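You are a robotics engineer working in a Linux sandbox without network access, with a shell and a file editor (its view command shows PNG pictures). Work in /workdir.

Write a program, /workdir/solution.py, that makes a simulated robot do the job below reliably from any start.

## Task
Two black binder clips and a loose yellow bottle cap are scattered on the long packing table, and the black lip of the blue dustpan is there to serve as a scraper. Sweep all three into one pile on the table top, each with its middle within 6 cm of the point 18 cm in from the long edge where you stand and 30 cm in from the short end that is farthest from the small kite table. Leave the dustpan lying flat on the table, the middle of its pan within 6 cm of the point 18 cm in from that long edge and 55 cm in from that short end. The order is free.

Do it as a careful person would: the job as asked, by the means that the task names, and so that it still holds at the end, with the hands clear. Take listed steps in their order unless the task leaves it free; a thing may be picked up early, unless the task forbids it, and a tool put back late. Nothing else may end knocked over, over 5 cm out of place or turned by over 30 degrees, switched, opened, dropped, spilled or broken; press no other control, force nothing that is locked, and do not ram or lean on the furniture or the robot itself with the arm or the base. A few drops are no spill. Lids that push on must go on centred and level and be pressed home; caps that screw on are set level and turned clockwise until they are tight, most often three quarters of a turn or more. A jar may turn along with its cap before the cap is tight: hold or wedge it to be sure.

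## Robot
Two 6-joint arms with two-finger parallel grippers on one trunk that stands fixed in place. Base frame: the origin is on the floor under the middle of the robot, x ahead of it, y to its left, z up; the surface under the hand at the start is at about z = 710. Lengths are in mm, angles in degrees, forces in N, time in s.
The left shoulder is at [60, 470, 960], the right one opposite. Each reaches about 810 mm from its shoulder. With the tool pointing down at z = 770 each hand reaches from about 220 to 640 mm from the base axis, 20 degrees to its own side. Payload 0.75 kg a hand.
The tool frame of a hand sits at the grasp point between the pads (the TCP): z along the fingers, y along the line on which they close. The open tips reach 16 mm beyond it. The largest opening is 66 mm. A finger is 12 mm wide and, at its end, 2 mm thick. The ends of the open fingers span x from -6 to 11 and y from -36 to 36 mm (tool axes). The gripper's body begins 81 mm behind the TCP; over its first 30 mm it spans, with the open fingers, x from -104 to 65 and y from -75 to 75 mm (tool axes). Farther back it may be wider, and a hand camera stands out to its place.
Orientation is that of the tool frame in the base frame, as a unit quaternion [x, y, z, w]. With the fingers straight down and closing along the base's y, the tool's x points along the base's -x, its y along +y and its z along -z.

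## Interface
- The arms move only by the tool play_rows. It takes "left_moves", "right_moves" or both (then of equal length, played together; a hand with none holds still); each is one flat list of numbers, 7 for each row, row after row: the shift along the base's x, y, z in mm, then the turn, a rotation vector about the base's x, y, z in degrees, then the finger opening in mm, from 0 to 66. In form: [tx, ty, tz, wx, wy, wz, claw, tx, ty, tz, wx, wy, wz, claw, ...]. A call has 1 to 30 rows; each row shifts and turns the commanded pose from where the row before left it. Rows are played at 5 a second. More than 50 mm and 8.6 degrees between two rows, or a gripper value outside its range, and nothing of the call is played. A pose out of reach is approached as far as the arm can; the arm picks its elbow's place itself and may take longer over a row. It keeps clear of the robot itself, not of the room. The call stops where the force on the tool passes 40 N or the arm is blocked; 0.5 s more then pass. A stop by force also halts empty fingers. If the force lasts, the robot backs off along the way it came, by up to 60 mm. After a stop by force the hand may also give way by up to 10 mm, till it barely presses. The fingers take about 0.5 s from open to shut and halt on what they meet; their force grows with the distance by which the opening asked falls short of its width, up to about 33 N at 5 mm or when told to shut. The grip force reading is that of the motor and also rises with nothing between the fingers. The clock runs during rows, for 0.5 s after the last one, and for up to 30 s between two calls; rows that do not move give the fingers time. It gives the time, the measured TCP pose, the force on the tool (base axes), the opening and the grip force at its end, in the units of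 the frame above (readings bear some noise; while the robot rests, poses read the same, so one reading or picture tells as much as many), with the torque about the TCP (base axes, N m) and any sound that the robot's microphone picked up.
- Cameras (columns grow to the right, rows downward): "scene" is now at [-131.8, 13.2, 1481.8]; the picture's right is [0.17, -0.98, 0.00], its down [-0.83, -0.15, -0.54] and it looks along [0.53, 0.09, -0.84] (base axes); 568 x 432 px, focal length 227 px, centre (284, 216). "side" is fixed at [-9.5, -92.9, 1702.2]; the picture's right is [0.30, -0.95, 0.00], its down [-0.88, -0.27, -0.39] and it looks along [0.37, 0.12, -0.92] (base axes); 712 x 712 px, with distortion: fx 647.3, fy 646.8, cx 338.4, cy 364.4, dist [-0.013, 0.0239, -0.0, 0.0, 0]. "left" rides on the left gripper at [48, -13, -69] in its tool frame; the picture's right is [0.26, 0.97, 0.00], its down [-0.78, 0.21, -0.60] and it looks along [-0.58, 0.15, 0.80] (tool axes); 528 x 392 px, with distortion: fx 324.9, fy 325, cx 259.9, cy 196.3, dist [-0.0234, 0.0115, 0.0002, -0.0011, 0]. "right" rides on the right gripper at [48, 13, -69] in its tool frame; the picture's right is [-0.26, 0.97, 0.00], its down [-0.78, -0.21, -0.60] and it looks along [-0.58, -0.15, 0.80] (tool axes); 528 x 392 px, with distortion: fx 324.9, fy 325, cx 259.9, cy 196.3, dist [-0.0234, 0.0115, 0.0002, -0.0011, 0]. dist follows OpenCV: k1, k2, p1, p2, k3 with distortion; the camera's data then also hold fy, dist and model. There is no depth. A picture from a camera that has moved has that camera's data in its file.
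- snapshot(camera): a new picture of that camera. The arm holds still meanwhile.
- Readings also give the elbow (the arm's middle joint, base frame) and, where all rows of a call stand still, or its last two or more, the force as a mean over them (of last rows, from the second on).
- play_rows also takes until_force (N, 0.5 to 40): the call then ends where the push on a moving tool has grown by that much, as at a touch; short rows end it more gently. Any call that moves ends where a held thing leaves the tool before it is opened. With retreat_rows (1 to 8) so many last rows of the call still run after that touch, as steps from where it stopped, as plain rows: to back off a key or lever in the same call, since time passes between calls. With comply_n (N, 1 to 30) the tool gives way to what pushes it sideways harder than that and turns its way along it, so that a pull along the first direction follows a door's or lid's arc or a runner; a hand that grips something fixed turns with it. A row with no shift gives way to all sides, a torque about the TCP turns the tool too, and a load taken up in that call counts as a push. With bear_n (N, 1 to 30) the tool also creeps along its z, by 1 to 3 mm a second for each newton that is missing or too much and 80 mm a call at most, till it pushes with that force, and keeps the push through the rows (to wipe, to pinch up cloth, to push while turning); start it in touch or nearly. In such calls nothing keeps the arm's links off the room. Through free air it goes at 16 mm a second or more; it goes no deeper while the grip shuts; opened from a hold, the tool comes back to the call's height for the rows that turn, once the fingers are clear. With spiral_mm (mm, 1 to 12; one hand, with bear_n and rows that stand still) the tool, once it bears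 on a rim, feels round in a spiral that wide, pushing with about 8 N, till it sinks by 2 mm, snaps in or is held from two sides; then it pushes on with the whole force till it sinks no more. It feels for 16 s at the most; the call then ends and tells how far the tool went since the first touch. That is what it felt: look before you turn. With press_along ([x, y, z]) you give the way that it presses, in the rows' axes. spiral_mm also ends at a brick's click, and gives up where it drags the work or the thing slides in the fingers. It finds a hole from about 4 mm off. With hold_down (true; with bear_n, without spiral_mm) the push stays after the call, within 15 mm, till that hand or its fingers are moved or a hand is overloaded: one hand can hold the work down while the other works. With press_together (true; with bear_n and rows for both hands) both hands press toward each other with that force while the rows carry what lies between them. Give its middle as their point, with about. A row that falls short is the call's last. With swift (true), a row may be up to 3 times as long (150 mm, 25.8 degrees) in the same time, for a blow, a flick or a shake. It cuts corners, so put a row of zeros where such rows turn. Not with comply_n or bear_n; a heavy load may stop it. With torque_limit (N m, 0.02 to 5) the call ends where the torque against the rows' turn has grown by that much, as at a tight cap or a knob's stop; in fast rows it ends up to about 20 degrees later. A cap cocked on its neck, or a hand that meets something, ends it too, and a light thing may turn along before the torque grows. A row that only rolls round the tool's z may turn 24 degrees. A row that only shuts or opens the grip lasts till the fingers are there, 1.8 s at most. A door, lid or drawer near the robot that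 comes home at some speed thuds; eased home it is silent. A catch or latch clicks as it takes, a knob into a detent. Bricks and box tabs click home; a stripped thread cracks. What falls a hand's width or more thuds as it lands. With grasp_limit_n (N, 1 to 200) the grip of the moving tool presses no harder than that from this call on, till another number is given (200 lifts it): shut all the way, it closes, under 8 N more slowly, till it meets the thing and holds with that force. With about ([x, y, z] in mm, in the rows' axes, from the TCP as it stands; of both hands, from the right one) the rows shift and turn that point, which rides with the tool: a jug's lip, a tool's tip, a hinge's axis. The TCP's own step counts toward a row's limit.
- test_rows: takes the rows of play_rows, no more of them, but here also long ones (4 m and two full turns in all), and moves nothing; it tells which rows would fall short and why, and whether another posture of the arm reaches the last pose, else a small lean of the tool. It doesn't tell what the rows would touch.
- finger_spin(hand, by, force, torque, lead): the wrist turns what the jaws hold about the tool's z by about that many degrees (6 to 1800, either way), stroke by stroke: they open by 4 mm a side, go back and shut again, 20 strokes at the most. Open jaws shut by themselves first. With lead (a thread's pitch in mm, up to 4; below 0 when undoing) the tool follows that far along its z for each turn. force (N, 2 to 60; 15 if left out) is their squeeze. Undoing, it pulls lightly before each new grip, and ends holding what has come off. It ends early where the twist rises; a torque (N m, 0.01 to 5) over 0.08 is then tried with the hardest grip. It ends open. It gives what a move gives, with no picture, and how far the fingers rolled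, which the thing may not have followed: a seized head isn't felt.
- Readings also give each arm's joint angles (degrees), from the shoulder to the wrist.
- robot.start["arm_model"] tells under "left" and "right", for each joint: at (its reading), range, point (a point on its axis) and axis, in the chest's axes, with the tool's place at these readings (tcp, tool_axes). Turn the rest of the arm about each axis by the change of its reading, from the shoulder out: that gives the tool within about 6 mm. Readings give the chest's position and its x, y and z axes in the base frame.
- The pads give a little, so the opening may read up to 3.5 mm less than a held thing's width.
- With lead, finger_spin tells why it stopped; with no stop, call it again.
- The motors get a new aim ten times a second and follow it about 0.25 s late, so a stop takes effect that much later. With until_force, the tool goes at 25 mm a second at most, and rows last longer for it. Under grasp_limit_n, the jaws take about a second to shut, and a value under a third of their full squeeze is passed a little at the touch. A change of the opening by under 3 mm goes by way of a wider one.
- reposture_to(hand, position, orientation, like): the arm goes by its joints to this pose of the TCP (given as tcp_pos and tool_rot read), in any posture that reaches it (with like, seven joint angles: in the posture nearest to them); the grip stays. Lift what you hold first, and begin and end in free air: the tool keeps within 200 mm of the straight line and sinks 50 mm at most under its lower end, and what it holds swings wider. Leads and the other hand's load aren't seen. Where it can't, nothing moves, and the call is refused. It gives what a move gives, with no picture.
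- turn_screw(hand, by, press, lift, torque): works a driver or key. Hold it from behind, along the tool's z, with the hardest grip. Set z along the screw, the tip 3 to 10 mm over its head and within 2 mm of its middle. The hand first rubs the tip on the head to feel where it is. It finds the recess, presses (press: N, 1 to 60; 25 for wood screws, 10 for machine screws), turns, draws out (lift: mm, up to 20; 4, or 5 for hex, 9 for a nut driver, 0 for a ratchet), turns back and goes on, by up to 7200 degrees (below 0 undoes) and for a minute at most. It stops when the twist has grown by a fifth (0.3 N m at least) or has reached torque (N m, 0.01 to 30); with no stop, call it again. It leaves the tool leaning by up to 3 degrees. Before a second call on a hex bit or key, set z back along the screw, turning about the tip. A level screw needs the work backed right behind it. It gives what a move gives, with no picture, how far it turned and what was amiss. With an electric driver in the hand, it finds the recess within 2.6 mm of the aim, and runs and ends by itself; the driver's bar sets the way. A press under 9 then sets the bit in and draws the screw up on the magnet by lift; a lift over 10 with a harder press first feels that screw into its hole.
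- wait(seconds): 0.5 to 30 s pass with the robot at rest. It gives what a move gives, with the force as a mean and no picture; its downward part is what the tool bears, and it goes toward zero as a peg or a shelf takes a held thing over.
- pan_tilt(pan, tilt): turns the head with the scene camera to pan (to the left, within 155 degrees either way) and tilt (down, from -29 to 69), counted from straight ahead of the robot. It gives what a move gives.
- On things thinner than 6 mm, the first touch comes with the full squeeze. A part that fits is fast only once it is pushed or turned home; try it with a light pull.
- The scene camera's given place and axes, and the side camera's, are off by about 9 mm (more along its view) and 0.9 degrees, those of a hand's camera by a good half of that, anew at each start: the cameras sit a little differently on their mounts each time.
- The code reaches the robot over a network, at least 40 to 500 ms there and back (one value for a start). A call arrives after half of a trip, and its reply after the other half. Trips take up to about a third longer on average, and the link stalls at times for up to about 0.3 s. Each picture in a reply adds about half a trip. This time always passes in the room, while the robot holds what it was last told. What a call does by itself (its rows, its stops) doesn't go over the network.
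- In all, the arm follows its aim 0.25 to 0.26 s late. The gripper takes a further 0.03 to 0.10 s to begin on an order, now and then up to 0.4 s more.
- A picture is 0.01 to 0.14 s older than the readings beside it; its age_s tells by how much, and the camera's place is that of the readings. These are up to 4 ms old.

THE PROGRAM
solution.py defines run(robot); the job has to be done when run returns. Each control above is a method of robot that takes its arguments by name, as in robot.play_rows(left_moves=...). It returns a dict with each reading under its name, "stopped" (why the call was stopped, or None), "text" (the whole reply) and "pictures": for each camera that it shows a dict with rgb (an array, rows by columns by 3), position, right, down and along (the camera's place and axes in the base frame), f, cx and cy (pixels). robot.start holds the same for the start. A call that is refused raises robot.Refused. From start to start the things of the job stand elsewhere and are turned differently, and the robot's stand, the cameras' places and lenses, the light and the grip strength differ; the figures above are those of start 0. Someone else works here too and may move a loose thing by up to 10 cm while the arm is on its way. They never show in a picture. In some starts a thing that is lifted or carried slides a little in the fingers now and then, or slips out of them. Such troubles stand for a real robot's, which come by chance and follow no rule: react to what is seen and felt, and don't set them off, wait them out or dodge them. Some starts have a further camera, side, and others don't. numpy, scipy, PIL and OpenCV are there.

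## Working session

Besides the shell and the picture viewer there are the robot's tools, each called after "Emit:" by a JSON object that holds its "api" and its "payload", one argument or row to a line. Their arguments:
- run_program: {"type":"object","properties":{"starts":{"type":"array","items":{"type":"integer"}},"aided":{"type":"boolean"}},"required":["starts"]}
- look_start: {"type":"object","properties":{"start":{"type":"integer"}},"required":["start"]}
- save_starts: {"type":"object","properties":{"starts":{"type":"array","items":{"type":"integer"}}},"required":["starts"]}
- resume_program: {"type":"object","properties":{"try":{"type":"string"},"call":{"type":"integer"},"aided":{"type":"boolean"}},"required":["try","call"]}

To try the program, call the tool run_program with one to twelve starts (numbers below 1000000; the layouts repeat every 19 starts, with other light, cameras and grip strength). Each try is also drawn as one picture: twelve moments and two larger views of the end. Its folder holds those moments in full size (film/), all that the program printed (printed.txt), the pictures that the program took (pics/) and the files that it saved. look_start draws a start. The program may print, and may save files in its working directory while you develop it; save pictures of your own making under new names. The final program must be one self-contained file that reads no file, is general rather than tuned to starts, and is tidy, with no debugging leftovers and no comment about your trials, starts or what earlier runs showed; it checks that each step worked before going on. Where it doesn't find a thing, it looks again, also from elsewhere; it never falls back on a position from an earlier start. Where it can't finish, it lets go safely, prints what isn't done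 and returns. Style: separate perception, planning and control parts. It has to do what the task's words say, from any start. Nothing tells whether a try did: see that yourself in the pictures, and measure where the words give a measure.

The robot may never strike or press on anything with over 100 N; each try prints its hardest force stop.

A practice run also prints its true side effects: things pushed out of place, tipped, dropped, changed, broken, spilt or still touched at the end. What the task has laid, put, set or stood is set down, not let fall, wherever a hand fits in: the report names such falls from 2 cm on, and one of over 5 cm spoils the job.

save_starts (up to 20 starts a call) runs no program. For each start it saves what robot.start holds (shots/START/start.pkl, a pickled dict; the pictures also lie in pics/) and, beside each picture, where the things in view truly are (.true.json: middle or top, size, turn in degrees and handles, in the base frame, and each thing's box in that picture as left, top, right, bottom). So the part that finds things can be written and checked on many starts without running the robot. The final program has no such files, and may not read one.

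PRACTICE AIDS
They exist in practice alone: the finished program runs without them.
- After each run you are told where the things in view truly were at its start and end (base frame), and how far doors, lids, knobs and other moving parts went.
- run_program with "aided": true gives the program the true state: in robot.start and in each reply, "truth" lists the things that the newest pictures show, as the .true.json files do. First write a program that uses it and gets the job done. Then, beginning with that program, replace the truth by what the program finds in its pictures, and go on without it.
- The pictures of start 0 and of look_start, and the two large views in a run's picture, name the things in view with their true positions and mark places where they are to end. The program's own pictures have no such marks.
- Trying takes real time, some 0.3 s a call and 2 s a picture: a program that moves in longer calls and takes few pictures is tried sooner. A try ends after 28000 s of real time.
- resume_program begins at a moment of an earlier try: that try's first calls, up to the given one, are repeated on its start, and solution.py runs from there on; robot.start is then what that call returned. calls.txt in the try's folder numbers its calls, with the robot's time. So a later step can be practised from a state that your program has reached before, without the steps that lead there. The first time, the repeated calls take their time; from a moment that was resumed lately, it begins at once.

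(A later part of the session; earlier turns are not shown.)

```bash
cd /workdir && wc -l src/* && cat src/00_head.py src/10_perception.py
```

```text
  150 src/00_head.py
  419 src/10_perception.py
  489 src/20_planning.py
  152 src/30_control.py
  309 src/40_job.py
 1519 total
"""Sweep two binder clips and a bottle cap into a pile with a dustpan's lip.

The dustpan is pinched at the root of its handle. That pinch acts as a hinge:
in the air the pan hangs lip down with its handle resting against the hand, and
on the table the lip bears only the pan's own weight. The lip either pushes a
thing ahead of the pan or draws it back toward the hand. Where one arm cannot
reach, it lays the pan down for the other.

Parts: geometry, perception, planning, control, and the job that joins them.
Lengths are in mm and angles in degrees, in the base frame unless noted.
"""
import copy
import itertools
from dataclasses import dataclass

import cv2
import numpy as np
from scipy import ndimage
from scipy.optimize import least_squares
from scipy.spatial.transform import Rotation

# =============================================================================
# Geometry
# =============================================================================

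# The task: places are (in from the long edge, in from the short end).
TABLE_Z = 710.0
PILE_PLACE = (180.0, 300.0)
PAN_PLACE = (180.0, 550.0)
LITTER = ("cap", "clip", "clip")
LITTER_Z = TABLE_Z + 8.0

# The robot.
HANDS = ("left", "right")
SIDE = {"left": 1.0, "right": -1.0}
OTHER = {"left": "right", "right": "left"}
SHOULDER = {hand: np.array([60.0, 470.0 * SIDE[hand], 960.0]) for hand in HANDS}
UPPER_ARM, FOREARM, WRIST_TO_TCP = 306.0, 300.0, 200.0
PLATE_FRONT, PLATE_BACK, PLATE_HALF_WIDTH = 169.3, -233.6, 580.5
PLATE_TOP, PLATE_BOTTOM = 850.5, 800.0
TOOL_DOWN = np.diag([-1.0, 1.0, -1.0])
OPEN = 66.0
OPEN_FINGER = np.array([[-2.3, 33, 16.7], [7.9, 33, 16.7], [-8.3, 33, -15],
                        [14.8, 33, -15], [-8.3, 46, -15], [14.8, 46, -15]])

# The dustpan, in its own frame: the origin is the middle of the lip's edge and
# x runs from the handle to the lip.
PAN_HALF_WIDTH, PAN_DEPTH, PAN_HEIGHT, PAN_LENGTH = 121.5, 215.5, 48.0, 341.0
LIP_DEPTH = 45.0
PAN_MIDDLE = np.array([-118.0, 0.0, 0.0])
GRIP = np.array([-234.0, 0.0, 41.0])


def wrap(angle):
    return (angle + 180.0) % 360.0 - 180.0


def length(vectors):
    return np.linalg.norm(vectors, axis=-1)


def bearing(vectors):
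    return np.degrees(np.arctan2(vectors[..., 1], vectors[..., 0]))


def heading(angle):
    """Unit vectors in the table's plane."""
    angle = np.radians(angle)
    return np.stack([np.cos(angle), np.sin(angle)], axis=-1)


def at_height(xy, z):
    xy = np.asarray(xy, float)
    z = np.broadcast_to(z, xy.shape[:-1])
    return np.concatenate([xy, z[..., None]], axis=-1)


def turn(axis, angle):
    """Rotation matrices about "x", "y" or "z"."""
    k = "xyz".index(axis)
    i, j = (k + 1) % 3, (k + 2) % 3
    angle = np.radians(angle)
    matrix = np.zeros(np.shape(angle) + (3, 3))
    matrix[..., k, k] = 1.0
    matrix[..., i, i] = matrix[..., j, j] = np.cos(angle)
    matrix[..., j, i] = np.sin(angle)
    matrix[..., i, j] = -np.sin(angle)
    return matrix


def from_rotvec(vector):
    return Rotation.from_rotvec(np.array(vector, float), degrees=True).as_matrix()


def to_rotvec(matrix):
    return Rotation.from_matrix(matrix).as_rotvec(degrees=True)


class Batch:
    """A record whose fields may be arrays over many alternatives; indexing picks from them."""

    def __getitem__(self, index):
        return type(self)(*(field[index] for field in vars(self).values()))


@dataclass
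class Pose(Batch):
    pos: np.ndarray
    rot: np.ndarray

    def point(self, local):
        return self.pos + self.rot @ np.asarray(local, float)

    def points(self, local):
        return self.pos[..., None, :] + local @ np.swapaxes(self.rot, -1, -2)

    def nudged(self, shift, rotvec, pivot):
        """This pose turned about a point and then shifted."""
        rot = from_rotvec(rotvec)
        return Pose(pivot + shift + rot @ (self.pos - pivot), rot @ self.rot)

    @property
    def yaw(self):
        """Where the lip points, both for the pan and for a tool that holds it."""
        return wrap(bearing(self.rot[..., 1]) - 90.0)


def pan_pose(lip, yaw, pitch=0.0, lift=0.0):
    return Pose(at_height(lip, TABLE_Z + lift), turn("z", yaw) @ turn("y", pitch))


@dataclass
class Table:
    """The table's near corner on the robot's left, away from the kite table."""
    corner: np.ndarray
    yaw: float

    def place(self, from_edge, from_end):
        return self.corner + from_edge * heading(self.yaw) + from_end * heading(self.yaw - 90)

    def from_edge(self, xy):
        return (xy - self.corner) @ heading(self.yaw)

    def from_end(self, xy):
        return (xy - self.corner) @ heading(self.yaw - 90)

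    def inset(self, xy):
        return np.minimum(self.from_edge(xy), self.from_end(xy))


# =============================================================================
# Perception
# =============================================================================

EDGE_BEVEL = 5.0
FARTHEST_LITTER = 720.0     # no lip gets behind a thing that lies farther ahead
MAP_CELL = 2.0
MAP_ORIGIN = np.array([60.0, -760.0])
MAP_XY = MAP_ORIGIN + MAP_CELL * np.moveaxis(np.indices((400, 720)), 0, -1)


class View:
    """An undistorted picture with its camera's pose and its colour features."""

    def __init__(self, picture):
        axes = np.array([picture[key] for key in ("right", "down", "along")], float)
        self.camera = Pose(np.array(picture["position"], float), axes.T)
        self.focal = np.array([picture["f"], picture.get("fy", picture["f"])], float)
        self.centre = np.array([picture["cx"], picture["cy"]], float) - 0.5
        rgb = np.asarray(picture["rgb"], np.float32)
        lens = np.diag([*self.focal, 1.0])
        lens[:2, 2] = self.centre
        dist = np.array(picture.get("dist", np.zeros(5)), float)
        maps = cv2.initUndistortRectifyMap(lens, dist, None, lens, rgb.shape[1::-1], cv2.CV_32FC1)
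        rgb = cv2.remap(rgb, *maps, cv2.INTER_LINEAR, borderMode=cv2.BORDER_REPLICATE)
        red, green, blue = cv2.split(cv2.GaussianBlur(rgb, (0, 0), 0.6))

        warmth = (red - blue) / (red + blue + 20)
        tint = (green - red) / (green + red + 20)
        wood = (warmth > 0.22) & (np.abs(tint + 0.13) < 0.08) & (red > 90)

        def of_wood(feature, usual):
            return float(np.median(feature[wood])) if wood.any() else usual

        # These three are 1 on the bare table; greenness is 0 there.
        self.light = red / of_wood(red, 185.0)
        self.chroma = (red - blue) / of_wood(red - blue, 95.0)
        self.warmth = warmth / of_wood(warmth, 0.32)
        self.greenness = tint - of_wood(tint, -0.13)
        self.blue = (warmth < -0.09) & (blue - red > 18)
        self.bluish = (warmth < 0.02) & (blue - green > 0.075 * (blue + green + 20))
        self.black = ~self.blue & (self.chroma < 0.5) & (self.light < 0.62)

    def seen_from(self, camera):
        view = copy.copy(self)
        view.camera = camera
        return view

    def nudged(self, error):
        return self.seen_from(self.camera.nudged(error[:3], error[3:6], self.camera.pos))

    def project(self, points):
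        local = (points - self.camera.pos) @ self.camera.rot
        return local[..., :2] / np.maximum(local[..., 2:], 1.0) * self.focal + self.centre

    def ground(self, pixels, z=TABLE_Z):
        """Where the rays through pixels meet a level plane."""
        rays = at_height((pixels - self.centre) / self.focal, 1.0) @ self.camera.rot.T
        reach = (z - self.camera.pos[2]) / np.minimum(rays[..., 2:], -1e-3)
        return self.camera.pos[:2] + rays[..., :2] * reach

    def sample(self, feature, points):
        """A feature's values at a grid of points; 0 outside the picture."""
        pixels = self.project(points).astype(np.float32)
        return cv2.remap(feature.astype(np.float32), pixels, None, cv2.INTER_LINEAR)

    def top_view(self, feature, z=TABLE_Z):
        return self.sample(feature, at_height(MAP_XY, z))

    def shows(self, pixels):
        size = np.array(self.light.shape[::-1])
        return np.all((pixels > 3) & (pixels < size - 4), axis=-1)


def robust_fit(residuals, spread, scales, starts=None):
    """Fit corrections of a known spread about zero, ignoring ever finer outliers."""
    spread = np.array(spread, float)

    def weighted(x, scale):
        error = residuals(x) / scale
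        return np.r_[np.sign(error) * np.sqrt(np.log1p(error ** 2)), x / spread]

    x = np.zeros(len(spread))
    if starts is not None:
        x = min(np.array(starts, float), key=lambda s: np.sum(weighted(s, scales[0]) ** 2))
    for scale in scales:
        x = x + spread * least_squares(lambda step: weighted(x + spread * step, scale),
                                       np.zeros(len(x)), ftol=1e-4, max_nfev=30).x
    return x


def largest_region(mask):
    labels, count = ndimage.label(mask)
    if not count:
        return mask
    return labels == 1 + np.argmax(np.bincount(labels.ravel())[1:])


def zero_crossings(feature, where):
    """Subpixel (column, row) places within a mask where a feature changes sign."""
    found = []
    for dx, dy in ((1, 0), (0, 1)):
        there = feature[dy:, dx:]
        window = np.s_[:there.shape[0], :there.shape[1]]
        rows, cols = np.nonzero((feature[window] * there < 0) & where[window])
        share = feature[rows, cols] / (feature[rows, cols] - there[rows, cols])
        found.append(np.c_[cols + dx * share, rows + dy * share])
    return np.vstack(found)


def thinned(points, count=200):
    return points[::max(1, len(points) // count)]


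def outline_distance(pixels, shapes):
    """Signed distance to the outline of several convex shapes, given by their corners."""
    distance = np.full(len(pixels), np.inf)
    for corners in shapes:
        hull = corners[cv2.convexHull(corners.astype(np.float32), returnPoints=False)[:, 0]]
        sides = np.roll(hull, -1, axis=0) - hull
        normals = sides[:, ::-1] * [1, -1] / (length(sides)[:, None] + 1e-9)
        normals = np.vstack([normals, np.eye(2), -np.eye(2)])
        distance = np.minimum(distance, (pixels @ normals.T - (hull @ normals.T).max(0)).max(1))
    return distance


# ----------------------------------------------------------------- cameras ---

def calibrate_head(view):
    """The scene camera's true pose, from the edges of the robot's own plate."""
    rim = [(PLATE_FRONT, y, 0) for y in np.linspace(-330, 330, 40)]
    for side in (-1, 1):
        rim += [(PLATE_BACK, side * y, 180) for y in np.linspace(90, 520, 20)]
        rim += [(x, side * PLATE_HALF_WIDTH, side * 90) for x in np.linspace(-220, 160, 30)]
    places, outward = np.array(rim)[:, :2], heading(np.array(rim)[:, 2])
    error = np.zeros(6)
    for search, scales in ((45, (12, 3)), (8, (1,))):
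        steps = np.arange(-search, search, 0.5)
        probes = at_height(places[:, None] + outward[:, None] * steps[:, None], PLATE_TOP)
        guess = view.nudged(error)
        rise = ndimage.gaussian_filter1d(guess.sample(view.light, probes), 4, order=1)
        pixels = guess.project(probes[np.arange(len(probes)), rise.argmax(1)])
        good = (rise.max(1) > 0.01) & view.shows(pixels)

        def residuals(x):
            offsets = view.nudged(x).ground(pixels, PLATE_TOP) - places
            return (offsets * outward).sum(1)[good]

        error = robust_fit(residuals, [6, 6, 10, 0.7, 0.7, 0.7], scales, [error])
    return view.nudged(error).camera


def calibrate_hand(view, tool, finger_mask):
    """A hand camera's view, moved to where its open fingers show it to sit."""
    fingers = [tool.points(OPEN_FINGER * [1, side, 1]) for side in (-1, 1)]
    dark = ndimage.binary_opening(finger_mask, np.ones((5, 5)))
    pixels = zero_crossings(ndimage.gaussian_filter(dark * 1.0, 1) - 0.5, np.ones_like(dark))
    tips = view.project(np.array([finger[:2].mean(0) for finger in fingers]))
    pixels = thinned(pixels[length(pixels[:, None] - tips).min(1) < 65])

    def residuals(shift):
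        return outline_distance(pixels, [view.project(f - shift) for f in fingers])

    starts = list(itertools.product(np.arange(-10, 11, 2.5), repeat=3))
    return view.nudged(np.r_[robust_fit(residuals, [2, 2, 2], (4, 1), starts), np.zeros(3)])


# ------------------------------------------------------------------- table ---

def table_top(view):
    """The table's surface in the top view, shaded parts included."""
    wood = (view.chroma > 0.5) | ((view.warmth > 0.85) & (view.chroma > 0.26))
    return largest_region(ndimage.binary_opening(view.top_view(wood) > 0.5, iterations=2))


def short_end_points(view):
    """Points of the top view where the lit table top ends on the left."""
    wood = view.top_view((view.chroma > 0.45) & (view.light > 0.68)) > 0.5
    wood = largest_region(ndimage.binary_opening(wood, iterations=2))
    rows = np.flatnonzero(wood.any(1))
    cols = wood.shape[1] - 1 - wood[rows, ::-1].argmax(1)
    points = MAP_XY[rows, cols] + [0, EDGE_BEVEL]
    return points[view.shows(view.project(at_height(points, TABLE_Z)))]


def long_edge_points(view):
    """Points of the top view where the table top ends toward the robot."""
    wood = table_top(view)
    cols = np.flatnonzero(wood.any(0))
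    points = MAP_XY[wood[:, cols].argmax(0), cols] - [EDGE_BEVEL, 0]
    return points[view.shows(view.project(at_height(points, TABLE_Z)))]


def straight_part(points, direction):
    """Most of the points that lie on one line running roughly in a direction."""
    best = points[:0]
    for angle in direction + np.arange(-12, 12.1, 0.5):
        across = points @ heading(angle + 90)
        together = np.abs(across[:, None] - across) < 3.0
        if len(points) and together.sum(1).max() > len(best):
            best = points[together[together.sum(1).argmax()]]
    return best


def find_short_end(scene):
    """A table whose short end is right and whose long edge is yet to be found, or None."""
    points = straight_part(short_end_points(scene), 0.0)
    if len(points) < 50:
        return None
    slope, offset = np.polyfit(points[:, 0], points[:, 1], 1)
    return Table(np.array([0.0, offset]), float(np.degrees(np.arctan(slope))))


def register(view, table, landmarks, edge_known):
    """Correct a hand camera's view by the table's edges and by litter placed before.

    Returns the view and the table, or None where too little is seen to do so.
    """
    def pixels_of(points, z):
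        return view.project(at_height(np.reshape(points, (-1, 2)), z))

    edge = straight_part(long_edge_points(view), 90.0)
    if len(edge) < 50:
        return None
    end = short_end_points(view)
    end = straight_part(end[np.abs(table.from_end(end)) < 70], 0.0)
    edge_pixels = thinned(pixels_of(edge, TABLE_Z), 12)
    end_pixels = thinned(pixels_of(end if len(end) > 40 else [], TABLE_Z), 6)
    pairs = [(seen.xy, mark.xy) for seen in find_litter(view) for mark in landmarks
             if seen.kind == mark.kind and length(seen.xy - mark.xy) < 90]
    seen_pixels = pixels_of([seen for seen, _ in pairs], LITTER_Z)
    marks = np.reshape([mark for _, mark in pairs], (-1, 2))

    def residuals(x):
        guess = view.nudged(x)
        return np.r_[table.from_edge(guess.ground(edge_pixels)) - x[6],
                     table.from_end(guess.ground(end_pixels)),
                     np.repeat(guess.ground(seen_pixels, LITTER_Z) - marks, 4)]

    start = np.r_[np.zeros(6), 0.0 if edge_known else np.median(table.from_edge(edge))]
    spread = [6, 6, 6, 3, 3, 3, 0.1 if edge_known else 1000.0]
    x = robust_fit(residuals, spread, (25, 8, 3), [start])
    view = view.nudged(x)
    if not edge_known and not np.any(length(view.ground(seen_pixels, LITTER_Z) - marks) < 8):
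        return None
    return view, Table(table.place(x[6], 0.0), table.yaw)


# ------------------------------------------------------------------ litter ---

@dataclass
class Sighting:
    kind: str
    xy: np.ndarray
    strength: float


def small_regions(mask, smallest, widest):
    """Index arrays of the top view's regions with at least an area and at most a width."""
    labels, _ = ndimage.label(mask, np.ones((3, 3)))
    for number, box in enumerate(ndimage.find_objects(labels), start=1):
        region = labels[box] == number
        if max(region.shape) * MAP_CELL <= widest:
            rows, cols = np.nonzero(ndimage.binary_opening(region, iterations=2))
            if len(rows) * MAP_CELL ** 2 >= smallest:
                yield rows + box[0].start, cols + box[1].start


def find_litter(view, table=None):
    """The cap and the clips that stand free in a view, the surest first."""
    light, chroma, warmth, greenness = (
        view.top_view(f, LITTER_Z) for f in (view.light, view.chroma, view.warmth, view.greenness))
    around = ndimage.uniform_filter(1.0 * ((chroma > 0.5) & (greenness > -0.045)), 45)

    def on_table(cells):
        xy = MAP_XY[cells].mean(0)
        return (around[cells].mean() > 0.4 and xy[0] < FARTHEST_LITTER
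                and (table is None or table.inset(xy) > -10))

    caps, clips = [], []
    for cells in small_regions((greenness > 0.055) & (warmth > 0.6) & (light > 0.35), 350, 80):
        if on_table(cells):
            caps.append(Sighting("cap", MAP_XY[cells].mean(0), greenness[cells].sum()))
    for cells in small_regions((light < 0.5) | (chroma < 0.3), 300, 130):
        blackness = 1 - np.percentile(light[cells], 10)
        if blackness > 0.58 and np.percentile(warmth[cells], 25) < 0.9 and on_table(cells):
            clips += [Sighting("clip", xy, blackness) for xy in clip_middles(MAP_XY[cells], view)]
    caps.sort(key=lambda seen: -seen.strength)
    clips.sort(key=lambda seen: -seen.strength)
    return caps[:1] + clips[:2]


def clip_middles(points, view):
    """The middle of a black patch, or two middles if it is too large for one clip."""
    middle = points.mean(0)
    slant = length(middle - view.camera.pos[:2]) / (view.camera.pos[2] - LITTER_Z)
    if len(points) * MAP_CELL ** 2 < 1150 + 300 * slant:
        return [middle]
    along = (points - middle) @ np.linalg.svd(points - middle, full_matrices=False)[2][0]
    return [points[along < 0].mean(0), points[along >= 0].mean(0)]


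def find_clutter(scene, table, litter, pan):
    """A top view of whatever else lies on the table, clear film included: a bit for each thing."""
    warmth = ndimage.gaussian_filter(scene.top_view(scene.warmth), 2)
    greenness = ndimage.gaussian_filter(scene.top_view(scene.greenness), 2)
    clutter = (warmth < 0.87) | (np.abs(greenness) > 0.04)
    plate_edge = scene.ground(scene.project(np.array([PLATE_FRONT, 0.0, PLATE_TOP])))
    clutter &= (table.inset(MAP_XY) > 16) & (MAP_XY[..., 0] > plate_edge[0] + 16)
    for thing in litter:
        clutter &= length(MAP_XY - thing.xy) > 30
    pixels = scene.project(at_height(MAP_XY[clutter], TABLE_Z))
    clutter[clutter] = outline_distance(pixels, pan_shapes(scene, pan)) > 4
    labels, _ = ndimage.label(ndimage.binary_opening(clutter, np.ones((10, 10))))
    return np.where(labels > 0, 1 << (labels % 30), 0)


# ----------------------------------------------------------------- dustpan ---

def pan_solids():
    """Convex parts of the dustpan: its tray, its two side walls and its handle."""
    wall = np.array([[-PAN_DEPTH, PAN_HALF_WIDTH, PAN_HEIGHT], [-PAN_DEPTH, PAN_HALF_WIDTH - 1.5, 0],
                     [-1, PAN_HALF_WIDTH, 0], [-164, PAN_HALF_WIDTH, PAN_HEIGHT - 2]])
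    walls = [wall, wall * [1, -1, 1]]
    circle = heading(np.arange(0, 360, 45))
    handle = [np.c_[np.full(8, x), radius * circle + [0, z]] for x, radius, z in
              ((-PAN_DEPTH, 12.6, 39.2), (-325.5, 11.5, 50.3), (-PAN_LENGTH, 4.0, 50.3))]
    return [np.vstack([w[:3] for w in walls]), *walls, np.vstack(handle)]


PAN_SOLIDS = pan_solids()


def pan_shapes(view, pan):
    return [view.project(pan.points(solid)) for solid in PAN_SOLIDS]


def match_outline(view, blue, pan_at, spread, scales, starts=None):
    """Fit pan_at(x) to a blue region. Returns x and the share of its outline that agrees."""
    brightness = np.where(ndimage.binary_fill_holes(blue | view.bluish), -1, view.light - 0.62)
    near_wood = ndimage.maximum_filter(view.chroma, 7) > 0.3
    background = np.where(near_wood, view.chroma - 0.3, brightness)
    blue_outline = zero_crossings(background, ndimage.binary_dilation(blue, iterations=2))
    if len(blue_outline) < 25:
        return np.zeros(len(spread)), 0.0
    inside = thinned(np.argwhere(blue)[:, ::-1], 60)

    def distance(pixels, x):
        return outline_distance(pixels, pan_shapes(view, pan_at(x)))

    def fit(outline, scales, starts):
        pixels = np.vstack([inside, thinned(outline)])
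        least = np.where(np.arange(len(pixels)) < len(inside), 0.0, -np.inf)
        return robust_fit(lambda x: np.maximum(distance(pixels, x), least), spread, scales, starts)

    x = fit(blue_outline, scales, starts)
    # The black lip's edge is told from other dark things by lying on the first fit.
    edges = zero_crossings(background, ndimage.maximum_filter(blue, 41))
    x = fit(edges[np.abs(distance(edges, x)) < 4 * scales[-1]], scales[-1:], [x])
    return x, float(np.mean(np.abs(distance(blue_outline, x)) < 1.5 * scales[-1]))


def blue_on_table(scene):
    """The largest blue region over the table's near part."""
    xy = scene.ground(np.moveaxis(np.indices(scene.blue.shape)[::-1], 0, -1))
    near = np.all((xy > MAP_XY[0, 0]) & (xy < MAP_XY[-1, -1]), axis=-1)
    return largest_region(scene.blue & near)


def find_pan(scene):
    """The pose of the dustpan lying flat on the table, or None."""
    blue = blue_on_table(scene)
    if blue.sum() < 150:
        return None
    middle = scene.ground(np.argwhere(blue).mean(0)[::-1], TABLE_Z + 20)
    best, best_share = None, 0.6
    for yaw in range(0, 360, 30):
        def pan_at(x):
            return pan_pose(middle + x[:2] + 145 * heading(yaw + x[2]), wrap(yaw + x[2]))

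        x, share = match_outline(scene, blue, pan_at, [40, 40, 20], (5, 0.7))
        if share > best_share:
            best, best_share = pan_at(x), share
    return best


def tool_over_pan(view, tool, pan):
    """The true pose of a hand, read as `tool`, whose camera looks down on the pan; or None."""
    def pan_at(x):
        return pan.nudged(-x[:3], -x[3:], tool.pos + x[:3])

    blue = ndimage.binary_opening(view.blue | view.bluish, iterations=2)
    blue = ndimage.binary_propagation(view.blue & blue, mask=blue)
    x, share = match_outline(view, blue, pan_at, [3, 3, 3, 1.5, 1.5, 1.5], (20, 5, 1.2))
    believable = share > 0.55 and length(x[:3]) < 20 and length(x[3:]) < 16
    return tool.nudged(x[:3], x[3:], tool.pos) if believable else None


def held_pan_error(scene, pan):
    """How the held pan differs from where it is thought to hang, or None if it is not seen.

    Returns a shift, a turn about the grip, and a further swing about the hinge.
    """
    grip = pan.point(GRIP)

    def parts(x):
        return x[:3], pan.rot @ [x[3], 0, x[4]], x[5]

    def pan_at(x):
        shift, rotvec, swing = parts(x)
        return pan.nudged(0, pan.rot[:, 1] * swing, grip).nudged(shift, rotvec, grip)

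    blue = scene.blue.copy()
    blue[blue] = outline_distance(np.argwhere(blue)[:, ::-1], pan_shapes(scene, pan)) < 35
    starts = [[0, 0, 0, roll, 0, swing] for roll in (-10, 0, 10) for swing in range(-20, 41, 5)]
    x, share = match_outline(scene, blue, pan_at, [3.5, 3.5, 3, 1.2, 1.2, 6], (4, 0.7), starts)
    return parts(x) if share > 0.6 else None
```

```bash
cd /workdir && cat src/20_planning.py
```

```text
# =============================================================================
# Planning
# =============================================================================

# The hinge angle is the pan's pitch plus the tool's lean away from the lip.
HANGING = 40.0          # usual hinge angle at which the handle rests against the hand
WIDEST_HINGE = 54.0     # the same once the handle has crept in the fingers
PRESS = 3.5             # the hinge is closed this much on landing and again along a stroke
CLEARANCE = 32.0        # at this height the lip passes over the things
BACK_OFF = 22.0         # the lip leaves the things by this much before it is lifted
ABOVE_GRIP = 80.0       # the open hand's height over the handle
MAX_REACH = 586.0       # from the shoulder to the wrist
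PLATE_GAP = 20.0

THING_RADIUS, THING_HEIGHT = 16.0, 12.0
# For each kind of thing: its reach from its visible middle (a clip has wires),
# how far short of the pile's point it is left, and how far off it may end.
THING_REACH = {"cap": 17.0, "clip": 40.0}
STOP_SHORT = {"cap": 22.0, "clip": 16.0}
IN_PILE = {"cap": 46.0, "clip": 36.0}
PAN_IN_PLACE = 45.0
WORST_SCORE = -100.0

HAND_POINTS = np.array(list(itertools.product((-104, -45, 10, 65), (-75, 0, 75), (-81, -125))))
PAN_POINTS = np.array(
    [(-x, side * PAN_HALF_WIDTH, top * min(PAN_HEIGHT, 0.3 * x))
     for x in np.linspace(0, PAN_DEPTH, 6) for side in (-1, 1) for top in (0, 1)]
    + [(-x, 0, z) for x in (260, 300, PAN_LENGTH) for z in (35, 62)])
TRAY_POINTS = np.array(list(itertools.product(
    np.linspace(-PAN_DEPTH, 0, 6), np.linspace(-PAN_HALF_WIDTH, PAN_HALF_WIDTH, 7), [0])))
UP = np.array([0.0, 0.0, 1.0])


@dataclass
class World:
    """What is known of the table and the things on it."""
    table: Table
    clutter: np.ndarray
    litter: list

    @property
    def pile(self):
        return self.table.place(*PILE_PLACE)

    @property
    def pan_goal(self):
        return self.table.place(*PAN_PLACE)

    def strays(self, leeway=0.0):
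        return [t for t in self.litter if length(t.xy - self.pile) > IN_PILE[t.kind] + leeway]

    def all_found(self):
        return len(self.litter) == len(LITTER)

    def pan_in_place(self, pan):
        return length(pan.point(PAN_MIDDLE)[:2] - self.pan_goal) < PAN_IN_PLACE

    def clutter_at(self, xy):
        cells = np.round((xy - MAP_ORIGIN) / MAP_CELL).astype(int)
        cells = np.clip(cells, 0, np.array(self.clutter.shape) - 1)
        return self.clutter[cells[..., 0], cells[..., 1]]


def combinations(*choices):
    """One flat array for each list of choices, together running through them all."""
    return [a.ravel().astype(float) for a in np.meshgrid(*choices, indexing="ij")]


def lack(value, wanted):
    return np.maximum(wanted - value, 0.0)


# -------------------------------------------------------------------- arms ---

def tool_holding(pan, hinge):
    return Pose(pan.point(GRIP), pan.rot @ turn("y", -hinge) @ TOOL_DOWN)


def pan_held_by(tool, hinge):
    rot = tool.rot @ TOOL_DOWN @ turn("y", hinge)
    return Pose(tool.pos - rot @ GRIP, rot)


def raised(pose, height):
    return Pose(pose.pos + height * UP, pose.rot)


def hover(pitch, hinge):
    """A lip height from which the pan may swing fully open and still clear the things."""
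    steepest = np.minimum(pitch + lack(hinge, WIDEST_HINGE) + 2, 80.0)
    return CLEARANCE + ((turn("y", steepest) - turn("y", pitch)) @ GRIP)[..., 2]


def lookout(hand, x, y):
    """A tool pose whose camera looks down and inward along the table's near strip."""
    side = SIDE[hand]
    rot = turn("y", 16.0) @ turn("z", -105.0 * side) @ turn("y", 5.0) @ TOOL_DOWN
    return Pose(np.array([x, side * y, 1045.0]), rot)


PARKED = {hand: lookout(hand, 385.0, 410.0) for hand in HANDS}
LOOKOUTS = {hand: [lookout(hand, 330.0, 230.0), lookout(hand, 470.0, 260.0)] for hand in HANDS}


@dataclass
class Posture:
    """Where an arm's elbow and wrist are, and its joint angles from the shoulder out."""
    elbow: np.ndarray
    wrist: np.ndarray
    swing: np.ndarray
    rise: np.ndarray
    stretch: np.ndarray
    roll: np.ndarray
    bend: np.ndarray
    twist: np.ndarray


def posture(hand, tool):
    wrist = tool.point([0, 0, -WRIST_TO_TCP])
    arm = wrist - SHOULDER[hand]
    span = np.clip(length(arm), 50.0, UPPER_ARM + FOREARM - 0.1)
    rise = np.arctan2(arm[..., 2], length(arm[..., :2])) + np.arccos(
        (UPPER_ARM ** 2 + span ** 2 - FOREARM ** 2) / (2 * UPPER_ARM * span))
    outward = heading(bearing(arm))
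    elbow = SHOULDER[hand] + UPPER_ARM * at_height(outward * np.cos(rise)[..., None], np.sin(rise))
    forearm = (wrist - elbow) / length(wrist - elbow)[..., None]
    sideways = at_height(heading(bearing(arm) + 90), 0.0)
    fingers = tool.rot[..., 2]
    roll = np.arctan2((fingers * sideways).sum(-1), (fingers * np.cross(sideways, forearm)).sum(-1))
    local = (forearm[..., None, :] @ tool.rot)[..., 0, :]
    bend = np.arccos(np.clip(local[..., 2], -1, 1))
    twist = np.arctan2(-local[..., 1], -local[..., 0])
    stretch = np.arccos((forearm * (SHOULDER[hand] - elbow)).sum(-1) / UPPER_ARM)
    return Posture(elbow, wrist, bearing(arm), *np.degrees([rise, stretch, roll, bend, twist]))


def trunk_gap(points):
    """The least distance of points from the plate, its legs and the arms' bases."""
    x, y, z = np.moveaxis(points, -1, 0)
    ahead, off_level = x - PLATE_FRONT, np.maximum(PLATE_BOTTOM - z, z - PLATE_TOP)
    plate = np.where((ahead > 0) & (off_level > 0), np.hypot(ahead, off_level),
                     np.maximum(ahead, off_level))
    posts = np.where((np.abs(y) > 330) | (z < PLATE_BOTTOM), x - 110.0, np.inf)
    return np.minimum(plate, posts).min(-1)


def hands_gap(tool, other_tool):
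    return length(tool.point([0, 0, -100]) - other_tool.point([0, 0, -100])) - 260.0


def slack(hand, tool, pan=None):
    """Roughly how many mm tool poses stay from every limit; below 0 they are not allowed."""
    arm = posture(hand, tool)
    span = arm.wrist - SHOULDER[hand]
    limits = [MAX_REACH - length(span), length(span[..., :2]) - 150,
              3 * (70 - np.abs(arm.roll)), 3 * (166 - np.abs(arm.twist)),
              3 * (arm.bend - 12), 3 * (121 - arm.bend),
              trunk_gap(tool.points(HAND_POINTS)) - PLATE_GAP / 2,
              hands_gap(tool, PARKED[OTHER[hand]])]
    if pan is not None:
        limits.append(trunk_gap(pan.points(PAN_POINTS)) - PLATE_GAP)
    return np.min(limits, axis=0)


def between(hand, start, end, step, turn_step):
    """Tool poses from just after start to end, turning the way that the wrist can."""
    def wound_yaw(tool):
        arm = posture(hand, tool)
        near = arm.swing + arm.twist
        return near + wrap(tool.yaw - near)

    yaws = wound_yaw(start), wound_yaw(end)
    tilt = turn("z", -yaws[0]) @ start.rot
    change = to_rotvec(turn("z", -yaws[1]) @ end.rot @ tilt.T)
    count = int(max(length(end.pos - start.pos) / step,
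                    length(change + (yaws[1] - yaws[0]) * UP) / turn_step)) + 1
    share = np.arange(1, count + 1) / count
    return Pose(start.pos + np.outer(share, end.pos - start.pos),
                turn("z", np.interp(share, [0, 1], yaws)) @ from_rotvec(np.outer(share, change)) @ tilt)


def plan_carry(hand, start, end, hinge):
    """Waypoints that take the hanging pan from one tool pose to another, or None."""
    def slack_at(tools):
        return np.min(slack(hand, tools, pan_held_by(tools, hinge)))

    def slack_along(way):
        return min(slack_at(between(hand, a, b, 30, 10)) for a, b in zip([start] + way, way))

    hubs = [np.array([x, SIDE[hand] * y]) for x in (330, 380, 430, 480) for y in (40, 130, 220, 310)]
    hubs.sort(key=lambda hub: length(hub - start.pos[:2]) + length(hub - end.pos[:2]))
    ways = [[end]] + [[Pose(at_height(hub, p.pos[2]), p.rot) for p in (start, end)] + [end]
                      for hub in hubs]
    for wanted in (15.0, 0.0):
        for way in ways:
            if slack_along(way) >= min(wanted, slack_at(start), slack_at(end)) - 3:
                return way
    return None


def hiding(hand, tool, pan, eye, places):
    """How deep (mm) the arm and the pan reach into the lines of sight to places."""
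    arm = posture(hand, tool)
    links = [arm.elbow + share * (end - arm.elbow) for end in (arm.wrist, SHOULDER[hand])
             for share in np.linspace(0, 1, 5)]
    balls = [(np.stack(links, axis=-2), 65.0), (tool.points(HAND_POINTS), 40.0),
             (pan.points(np.vstack([TRAY_POINTS, PAN_POINTS])), 50.0)]
    depth = np.zeros(tool.pos.shape[:-1])
    for xy in places:
        sight = at_height(xy, LITTER_Z) - eye
        sight /= length(sight)
        depth += np.max([lack(length(np.cross(centres - eye, sight)).min(-1), radius)
                         for centres, radius in balls], axis=0)
    return depth


def plan_stand_aside(world, hand, tool, hinge, eye, places):
    """Waypoints to a near pose in which the hanging pan hides none of the places."""
    if hiding(hand, tool, pan_held_by(tool, hinge), eye, places) == 0:
        return []
    x, y, yaw, pitch = combinations(range(280, 561, 40), SIDE[hand] * np.arange(-80, 481, 40),
                                    tool.yaw + np.arange(-120, 121, 30), (30, 45))
    hanging = tool_holding(pan_pose(np.c_[x, y], yaw, pitch, hover(pitch, hinge)), hinge)
    tools = Pose(np.c_[x, y, hanging.pos[:, 2]], hanging.rot)
    pans = pan_held_by(tools, hinge)
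    cost = (length(tools.pos - tool.pos) + 2.5 * np.abs(yaw - tool.yaw)
            + 25 * hiding(hand, tools, pans, eye, places)
            + 8 * lack(world.table.inset(pans.point([-150, 0, 0])[:, :2]), 90))
    cost[slack(hand, tools, pans) < 15] = np.inf
    ways = (plan_carry(hand, tool, tools[i], hinge) for i in np.argsort(cost)[:8])
    return next((way for way in ways if way), [])


# ----------------------------------------------------------------- strokes ---

@dataclass
class Stroke(Batch):
    """One straight pass of the lip over the table."""
    start: np.ndarray
    course: np.ndarray  # the way that the lip moves
    front: np.ndarray   # the way that its leading side faces
    travel: np.ndarray
    drawn: np.ndarray   # 1 if the hand goes ahead of the lip, 0 if it pushes it
    pitch: np.ndarray
    score: np.ndarray

    def lip_at(self, travel):
        return self.start + np.asarray(travel)[..., None] * heading(self.course)

    def landing_points(self, sideways):
        return self.start[..., None, :] + heading(self.front + 90)[..., None, :] * sideways[:, None]

    @property
    def overhang(self):
        """The pan's underside meets a thing this much sooner than the lip's edge."""
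        return THING_HEIGHT / np.tan(np.radians(self.pitch))

    def stages(self, hinge):
        """Pairs of tool and pan poses: 3 to land, 3 to sweep, 3 to back off and lift."""
        # Near the plate, the lip comes down from farther out and passes under it.
        nearest = self.landing_points(np.array([-1, 1]) * PAN_HALF_WIDTH)[..., 0].min(-1)
        above = self.start + np.multiply.outer(lack(nearest, PLATE_FRONT + 50), [1, 0])
        pressed, clear = hinge - 2 * PRESS, self.lip_at(self.travel - BACK_OFF)
        # A drawn lip would swing on into the things if lifted before the hinge is open.
        lifted = np.where(self.drawn > 0, max(hinge, HANGING), pressed)
        stages = []
        for lip, lift, angle, if_stuck in (
                (above, hover(self.pitch, hinge), hinge, hinge),
                (self.start, CLEARANCE, hinge, hinge),
                (self.start, 0.0, hinge, hinge),
                (self.start, 0.0, hinge - PRESS, hinge - PRESS),
                (self.lip_at(self.travel / 2), 0.0, hinge - 1.5 * PRESS, hinge - 1.5 * PRESS),
                (self.lip_at(self.travel), 0.0, pressed, pressed),
                (clear, 0.0, pressed, pressed),
                (clear, 0.0, lifted, pressed),
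                (clear, hover(self.pitch, lifted), lifted, pressed)):
            tool = tool_holding(pan_pose(lip, self.front + 180 * self.drawn, self.pitch, lift), angle)
            stages.append((tool, pan_held_by(tool, if_stuck)))
        return stages

    def relation(self, thing, travel=0.0):
        """How far a thing lies ahead of the lip, and how far beside its nearer end."""
        away = thing.xy - self.lip_at(travel)
        return ((away * heading(self.front)).sum(-1),
                np.abs((away * heading(self.front + 90)).sum(-1)) - PAN_HALF_WIDTH)

    def meeting(self, thing):
        """How far a thing is shoved, and how far beside the lip's end it is met."""
        ahead, _ = self.relation(thing)
        gap = ahead - THING_RADIUS - self.drawn * self.overhang
        free_run = gap / np.cos(np.radians(self.front - self.course))
        _, beside = self.relation(thing, free_run)
        return lack(free_run, self.travel) * ((ahead > 0) & (beside < 28)), beside

    def outcome(self, thing):
        return thing.xy + self.meeting(thing)[0][..., None] * heading(self.course)


def work_left(world, thing, xy):
    """A cost for a thing lying at xy: one more stroke unless it is well inside the pile."""
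    distance = length(xy - world.pile)
    outside = np.clip((distance - IN_PILE[thing.kind] + 14) / 14, 0, 1)
    awkward = lack(xy[..., 0], PLATE_FRONT + 100) + lack(world.table.inset(xy), 90)
    hemmed_in = np.mean([world.clutter_at(xy + radius * heading(angle)) > 0
                         for radius in (30, 60) for angle in range(0, 360, 45)], axis=0)
    return 0.6 * distance + 90 * outside + 2 * awkward + 80 * hemmed_in


def candidate_strokes(world, target):
    to_pile = world.pile - target.xy
    veer, skew, share, offset, pitch, drawn = combinations(
        (0, -7, 7, -16, 16, -28, 28, -42, 42, -55, 55, -68, 68), (0, -11, 11, -21, 21),
        (1, 0.65, 0.35), (0, -35, 35, -60, 60, -80, 80), (31, 39, 47, 55), (0, 1))
    course = bearing(to_pile) + veer
    run_up = THING_REACH[target.kind] + 18.0
    travel = run_up - THING_RADIUS + share * (heading(course) @ to_pile - STOP_SHORT[target.kind])
    score = -0.004 * offset ** 2 - 0.06 * (pitch - 44 + 5 * drawn) ** 2 - np.abs(skew)
    strokes = Stroke(target.xy + heading(course + skew + 90) * offset[:, None],
                     course, course + skew, travel, drawn, pitch, score)
    strokes.start = strokes.lip_at(-run_up - drawn * strokes.overhang)
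    return strokes


def litter_score(world, strokes, thing, is_target):
    """What strokes gain or spoil for one thing; -inf where they must not be made."""
    ahead, beside = strokes.relation(thing)
    under_pan = (ahead > 0) == (strokes.drawn > 0)
    landing = np.hypot(lack(under_pan * strokes.overhang, np.abs(ahead)), np.maximum(beside, 0))
    shove, beside = strokes.meeting(thing)
    grazed = (shove > 0) & (beside > -30)
    farthest = strokes.outcome(thing)
    after = np.where(grazed[:, None], thing.xy, farthest)
    score = (work_left(world, thing, thing.xy) - work_left(world, thing, after)
             - 4 * lack(landing, THING_REACH[thing.kind] + 12) - grazed * np.minimum(shove, 40))
    allowed = ((landing > 25)
               & (world.table.inset(farthest) >= min(70, world.table.inset(thing.xy) - 5))
               & (farthest[:, 0] >= min(PLATE_FRONT + 80, thing.xy[0] - 5)))
    if is_target:
        allowed &= length(after - world.pile) < length(thing.xy - world.pile) - 10
    return np.where(allowed, score, -np.inf)


def table_score(world, strokes):
    """Penalties for meeting other things and for a pan beyond the table's edge.

    A lip that lands on a flat thing only rubs it; one that runs into it shoves it along.
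    """
    sideways = np.r_[-136, np.linspace(-125, 125, 17), 136]
    within = np.where(np.abs(sideways) < 130, 1.0, 0.25)
    lip, progress = strokes.landing_points(sideways), np.linspace(0, 1, 12)[:, None]
    way = strokes.lip_at(strokes.travel) - strokes.start
    met = world.clutter_at(lip[:, None] + way[:, None, None] * progress[..., None])
    run_into = (met & ~np.bitwise_or.reduce(met[:, :1, 1:-1], axis=2, keepdims=True)) > 0
    shoved = (run_into * within * (1.05 - progress)).max((1, 2)) * strokes.travel
    rubbed = ((met > 0) * within).mean(1).max(1) * strokes.travel
    overboard = (world.table.inset(lip) < 8).mean(1)
    weight = strokes.start + heading(strokes.front) * np.where(strokes.drawn > 0, 100, -100)[:, None]
    score = -1.4 * shoved - 0.35 * rubbed - 25 * overboard - 0.3 * lack(world.table.inset(weight), 30)
    return np.where((overboard < 0.6) | (strokes.drawn > 0), score, -np.inf)


def plan_stroke(strokes, hand, hinge):
    """The best of the rated strokes that a hand can make, or None."""
    best, order = None, np.argsort(-strokes.score)
    for first in range(0, len(order), 600):
        some = strokes[order[first:first + 600]]
        if best is not None and best.score >= some.score[0]:
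            break
        room = np.min([slack(hand, *stage) for stage in some.stages(hinge)], axis=0)
        some.score = np.where(room >= 0, some.score - lack(room, 20), -np.inf)
        if some.score.max() > (-np.inf if best is None else best.score):
            best = some[np.argmax(some.score)]
    return best


def rated_strokes(world, target, failed):
    """Strokes that bring a thing nearer to the pile; those like a failed one rate lower."""
    strokes = candidate_strokes(world, target)
    for thing in world.litter:
        strokes.score += litter_score(world, strokes, thing, thing is target)
        strokes = strokes[np.isfinite(strokes.score)]
    strokes.score += table_score(world, strokes)
    for earlier in failed:
        strokes.score -= 25 * ((strokes.drawn == earlier.drawn)
                               & (np.abs(wrap(strokes.front - earlier.front)) < 25)
                               & (length(strokes.start - earlier.start) < 80))
    return strokes[strokes.score > WORST_SCORE]


def choose_stroke(world, hand, hinge, done, loyalty):
    """The hand's best stroke, leaving out things that the other does better by `loyalty`."""
    strokes = []
    for thing in world.strays():
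        rated = rated_strokes(world, thing, done)
        own = plan_stroke(rated, hand, hinge)
        other = own and plan_stroke(rated[rated.score >= own.score + loyalty], OTHER[hand], HANGING)
        if own and (other is None or own.score > other.score - loyalty):
            strokes.append(own)
    return max(strokes, key=lambda stroke: stroke.score, default=None)


# ------------------------------------------------- picking up, laying down ---

@dataclass
class Rest(Batch):
    """Where the pan lies, and how a hand gets it up from there or down to there."""
    lip: np.ndarray
    yaw: np.ndarray
    lean: np.ndarray
    slide: np.ndarray   # away from the plate, before the pan's rear comes up

    def stages(self, hinge):
        """Pairs of tool and pan poses, from lying flat to hanging."""
        out = self.lip + np.multiply.outer(self.slide, [1.0, 0.0])
        steep = np.clip(hinge - self.lean, 14.0, 40.0)
        stages = []
        for lip, pitch, lift, angle in (
                (self.lip, 0.0, 0.0, self.lean),
                (self.lip, 4.0, 0.0, self.lean + 4),
                (out, 6.0, 0.0, self.lean + 6),
                (out, (6 + steep) / 2, 0.0, (self.lean + 6 + hinge) / 2),
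                (out, steep, 0.0, hinge),
                (out, steep, hover(steep, hinge), hinge)):
            pan = pan_pose(lip, self.yaw, pitch, lift)
            stages.append((tool_holding(pan, angle), pan))
        return stages

    def slack(self, hand, hinge):
        stages = self.stages(hinge)
        return np.min([slack(hand, raised(stages[0][0], ABOVE_GRIP))]
                      + [slack(hand, *stage) for stage in stages], axis=0)

    def effort(self):
        return 0.03 * (self.lean - 8) ** 2 + 0.15 * self.slide

    def litter_gap(self, litter):
        """The least distance between the tray and the things, all along the slide."""
        gap = np.full(np.shape(self.yaw), np.inf)
        for thing, share in itertools.product(litter, (0, 0.5, 1)):
            away = thing.xy - self.lip - np.multiply.outer(self.slide, [share, 0])
            along = np.abs((away * heading(self.yaw)).sum(-1) + PAN_DEPTH / 2)
            beside = np.abs((away * heading(self.yaw + 90)).sum(-1))
            distance = np.hypot(lack(PAN_DEPTH / 2, along), lack(PAN_HALF_WIDTH, beside))
            gap = np.minimum(gap, distance - THING_REACH[thing.kind])
        return gap


LEANS = (-30, -15, 0, 8, 16, 24)
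SLIDES = (0, 35, 70, 120)


def plan_rests(world, hand, hinge, lips, yaws):
    """For each flat pose of the pan, a hand's best Rest and its cost (inf if there is none)."""
    index, lean, slide = combinations(range(len(yaws)), LEANS, SLIDES)
    rests = Rest(lips[index.astype(int)], yaws[index.astype(int)], lean, slide)
    room = rests.slack(hand, hinge)
    cost = rests.effort() + 1.5 * lack(room, 25) + 2 * lack(rests.litter_gap(world.litter), 15)
    cost = np.where(room >= 0, cost, np.inf).reshape(len(yaws), -1)
    return rests[np.arange(len(yaws)) * cost.shape[1] + cost.argmin(1)], cost.min(1)


def plan_pick_up(world, hand, pan):
    rests, cost = plan_rests(world, hand, HANGING, pan.pos[None, :2], np.array([pan.yaw]))
    return rests[0] if np.isfinite(cost[0]) else None


def plan_lay_down(world, hand, hinge, taker=None):
    """Where to lay the pan: at its goal, or near it for a hand to take again; or None."""
    offsets = np.arange(-24, 25, 12) if taker is None else np.arange(-160, 161, 32)
    dx, dy, yaws = combinations(offsets, offsets, range(-180, 180, 15))
    lips = world.pan_goal + np.c_[dx, dy] - PAN_MIDDLE[0] * heading(yaws)
    pans = pan_pose(lips, yaws)
    trays = pans.points(TRAY_POINTS)[..., :2]
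    inset = world.table.inset(trays).min(1)
    gap = Rest(lips, yaws, 0 * yaws, 0 * yaws).litter_gap(world.litter)
    cost = (np.hypot(dx, dy) * (1.2 if taker is None else 0.1) + lack(inset, 25)
            + 600 * (world.clutter_at(trays) > 0).mean(1))
    for thing in world.litter:
        cost += 0.4 * lack(length(pans.point([-300, 0, 0])[:, :2] - thing.xy), 90)
    free = np.flatnonzero((inset > 0) & (gap > 8))
    if not len(free):
        return None
    rests, own_cost = plan_rests(world, hand, hinge, lips[free], yaws[free])
    cost = cost[free] + own_cost
    if taker is not None:
        cost += plan_rests(world, taker, HANGING, lips[free], yaws[free])[1]
    return rests[np.argmin(cost)] if np.isfinite(cost.min()) else None
```

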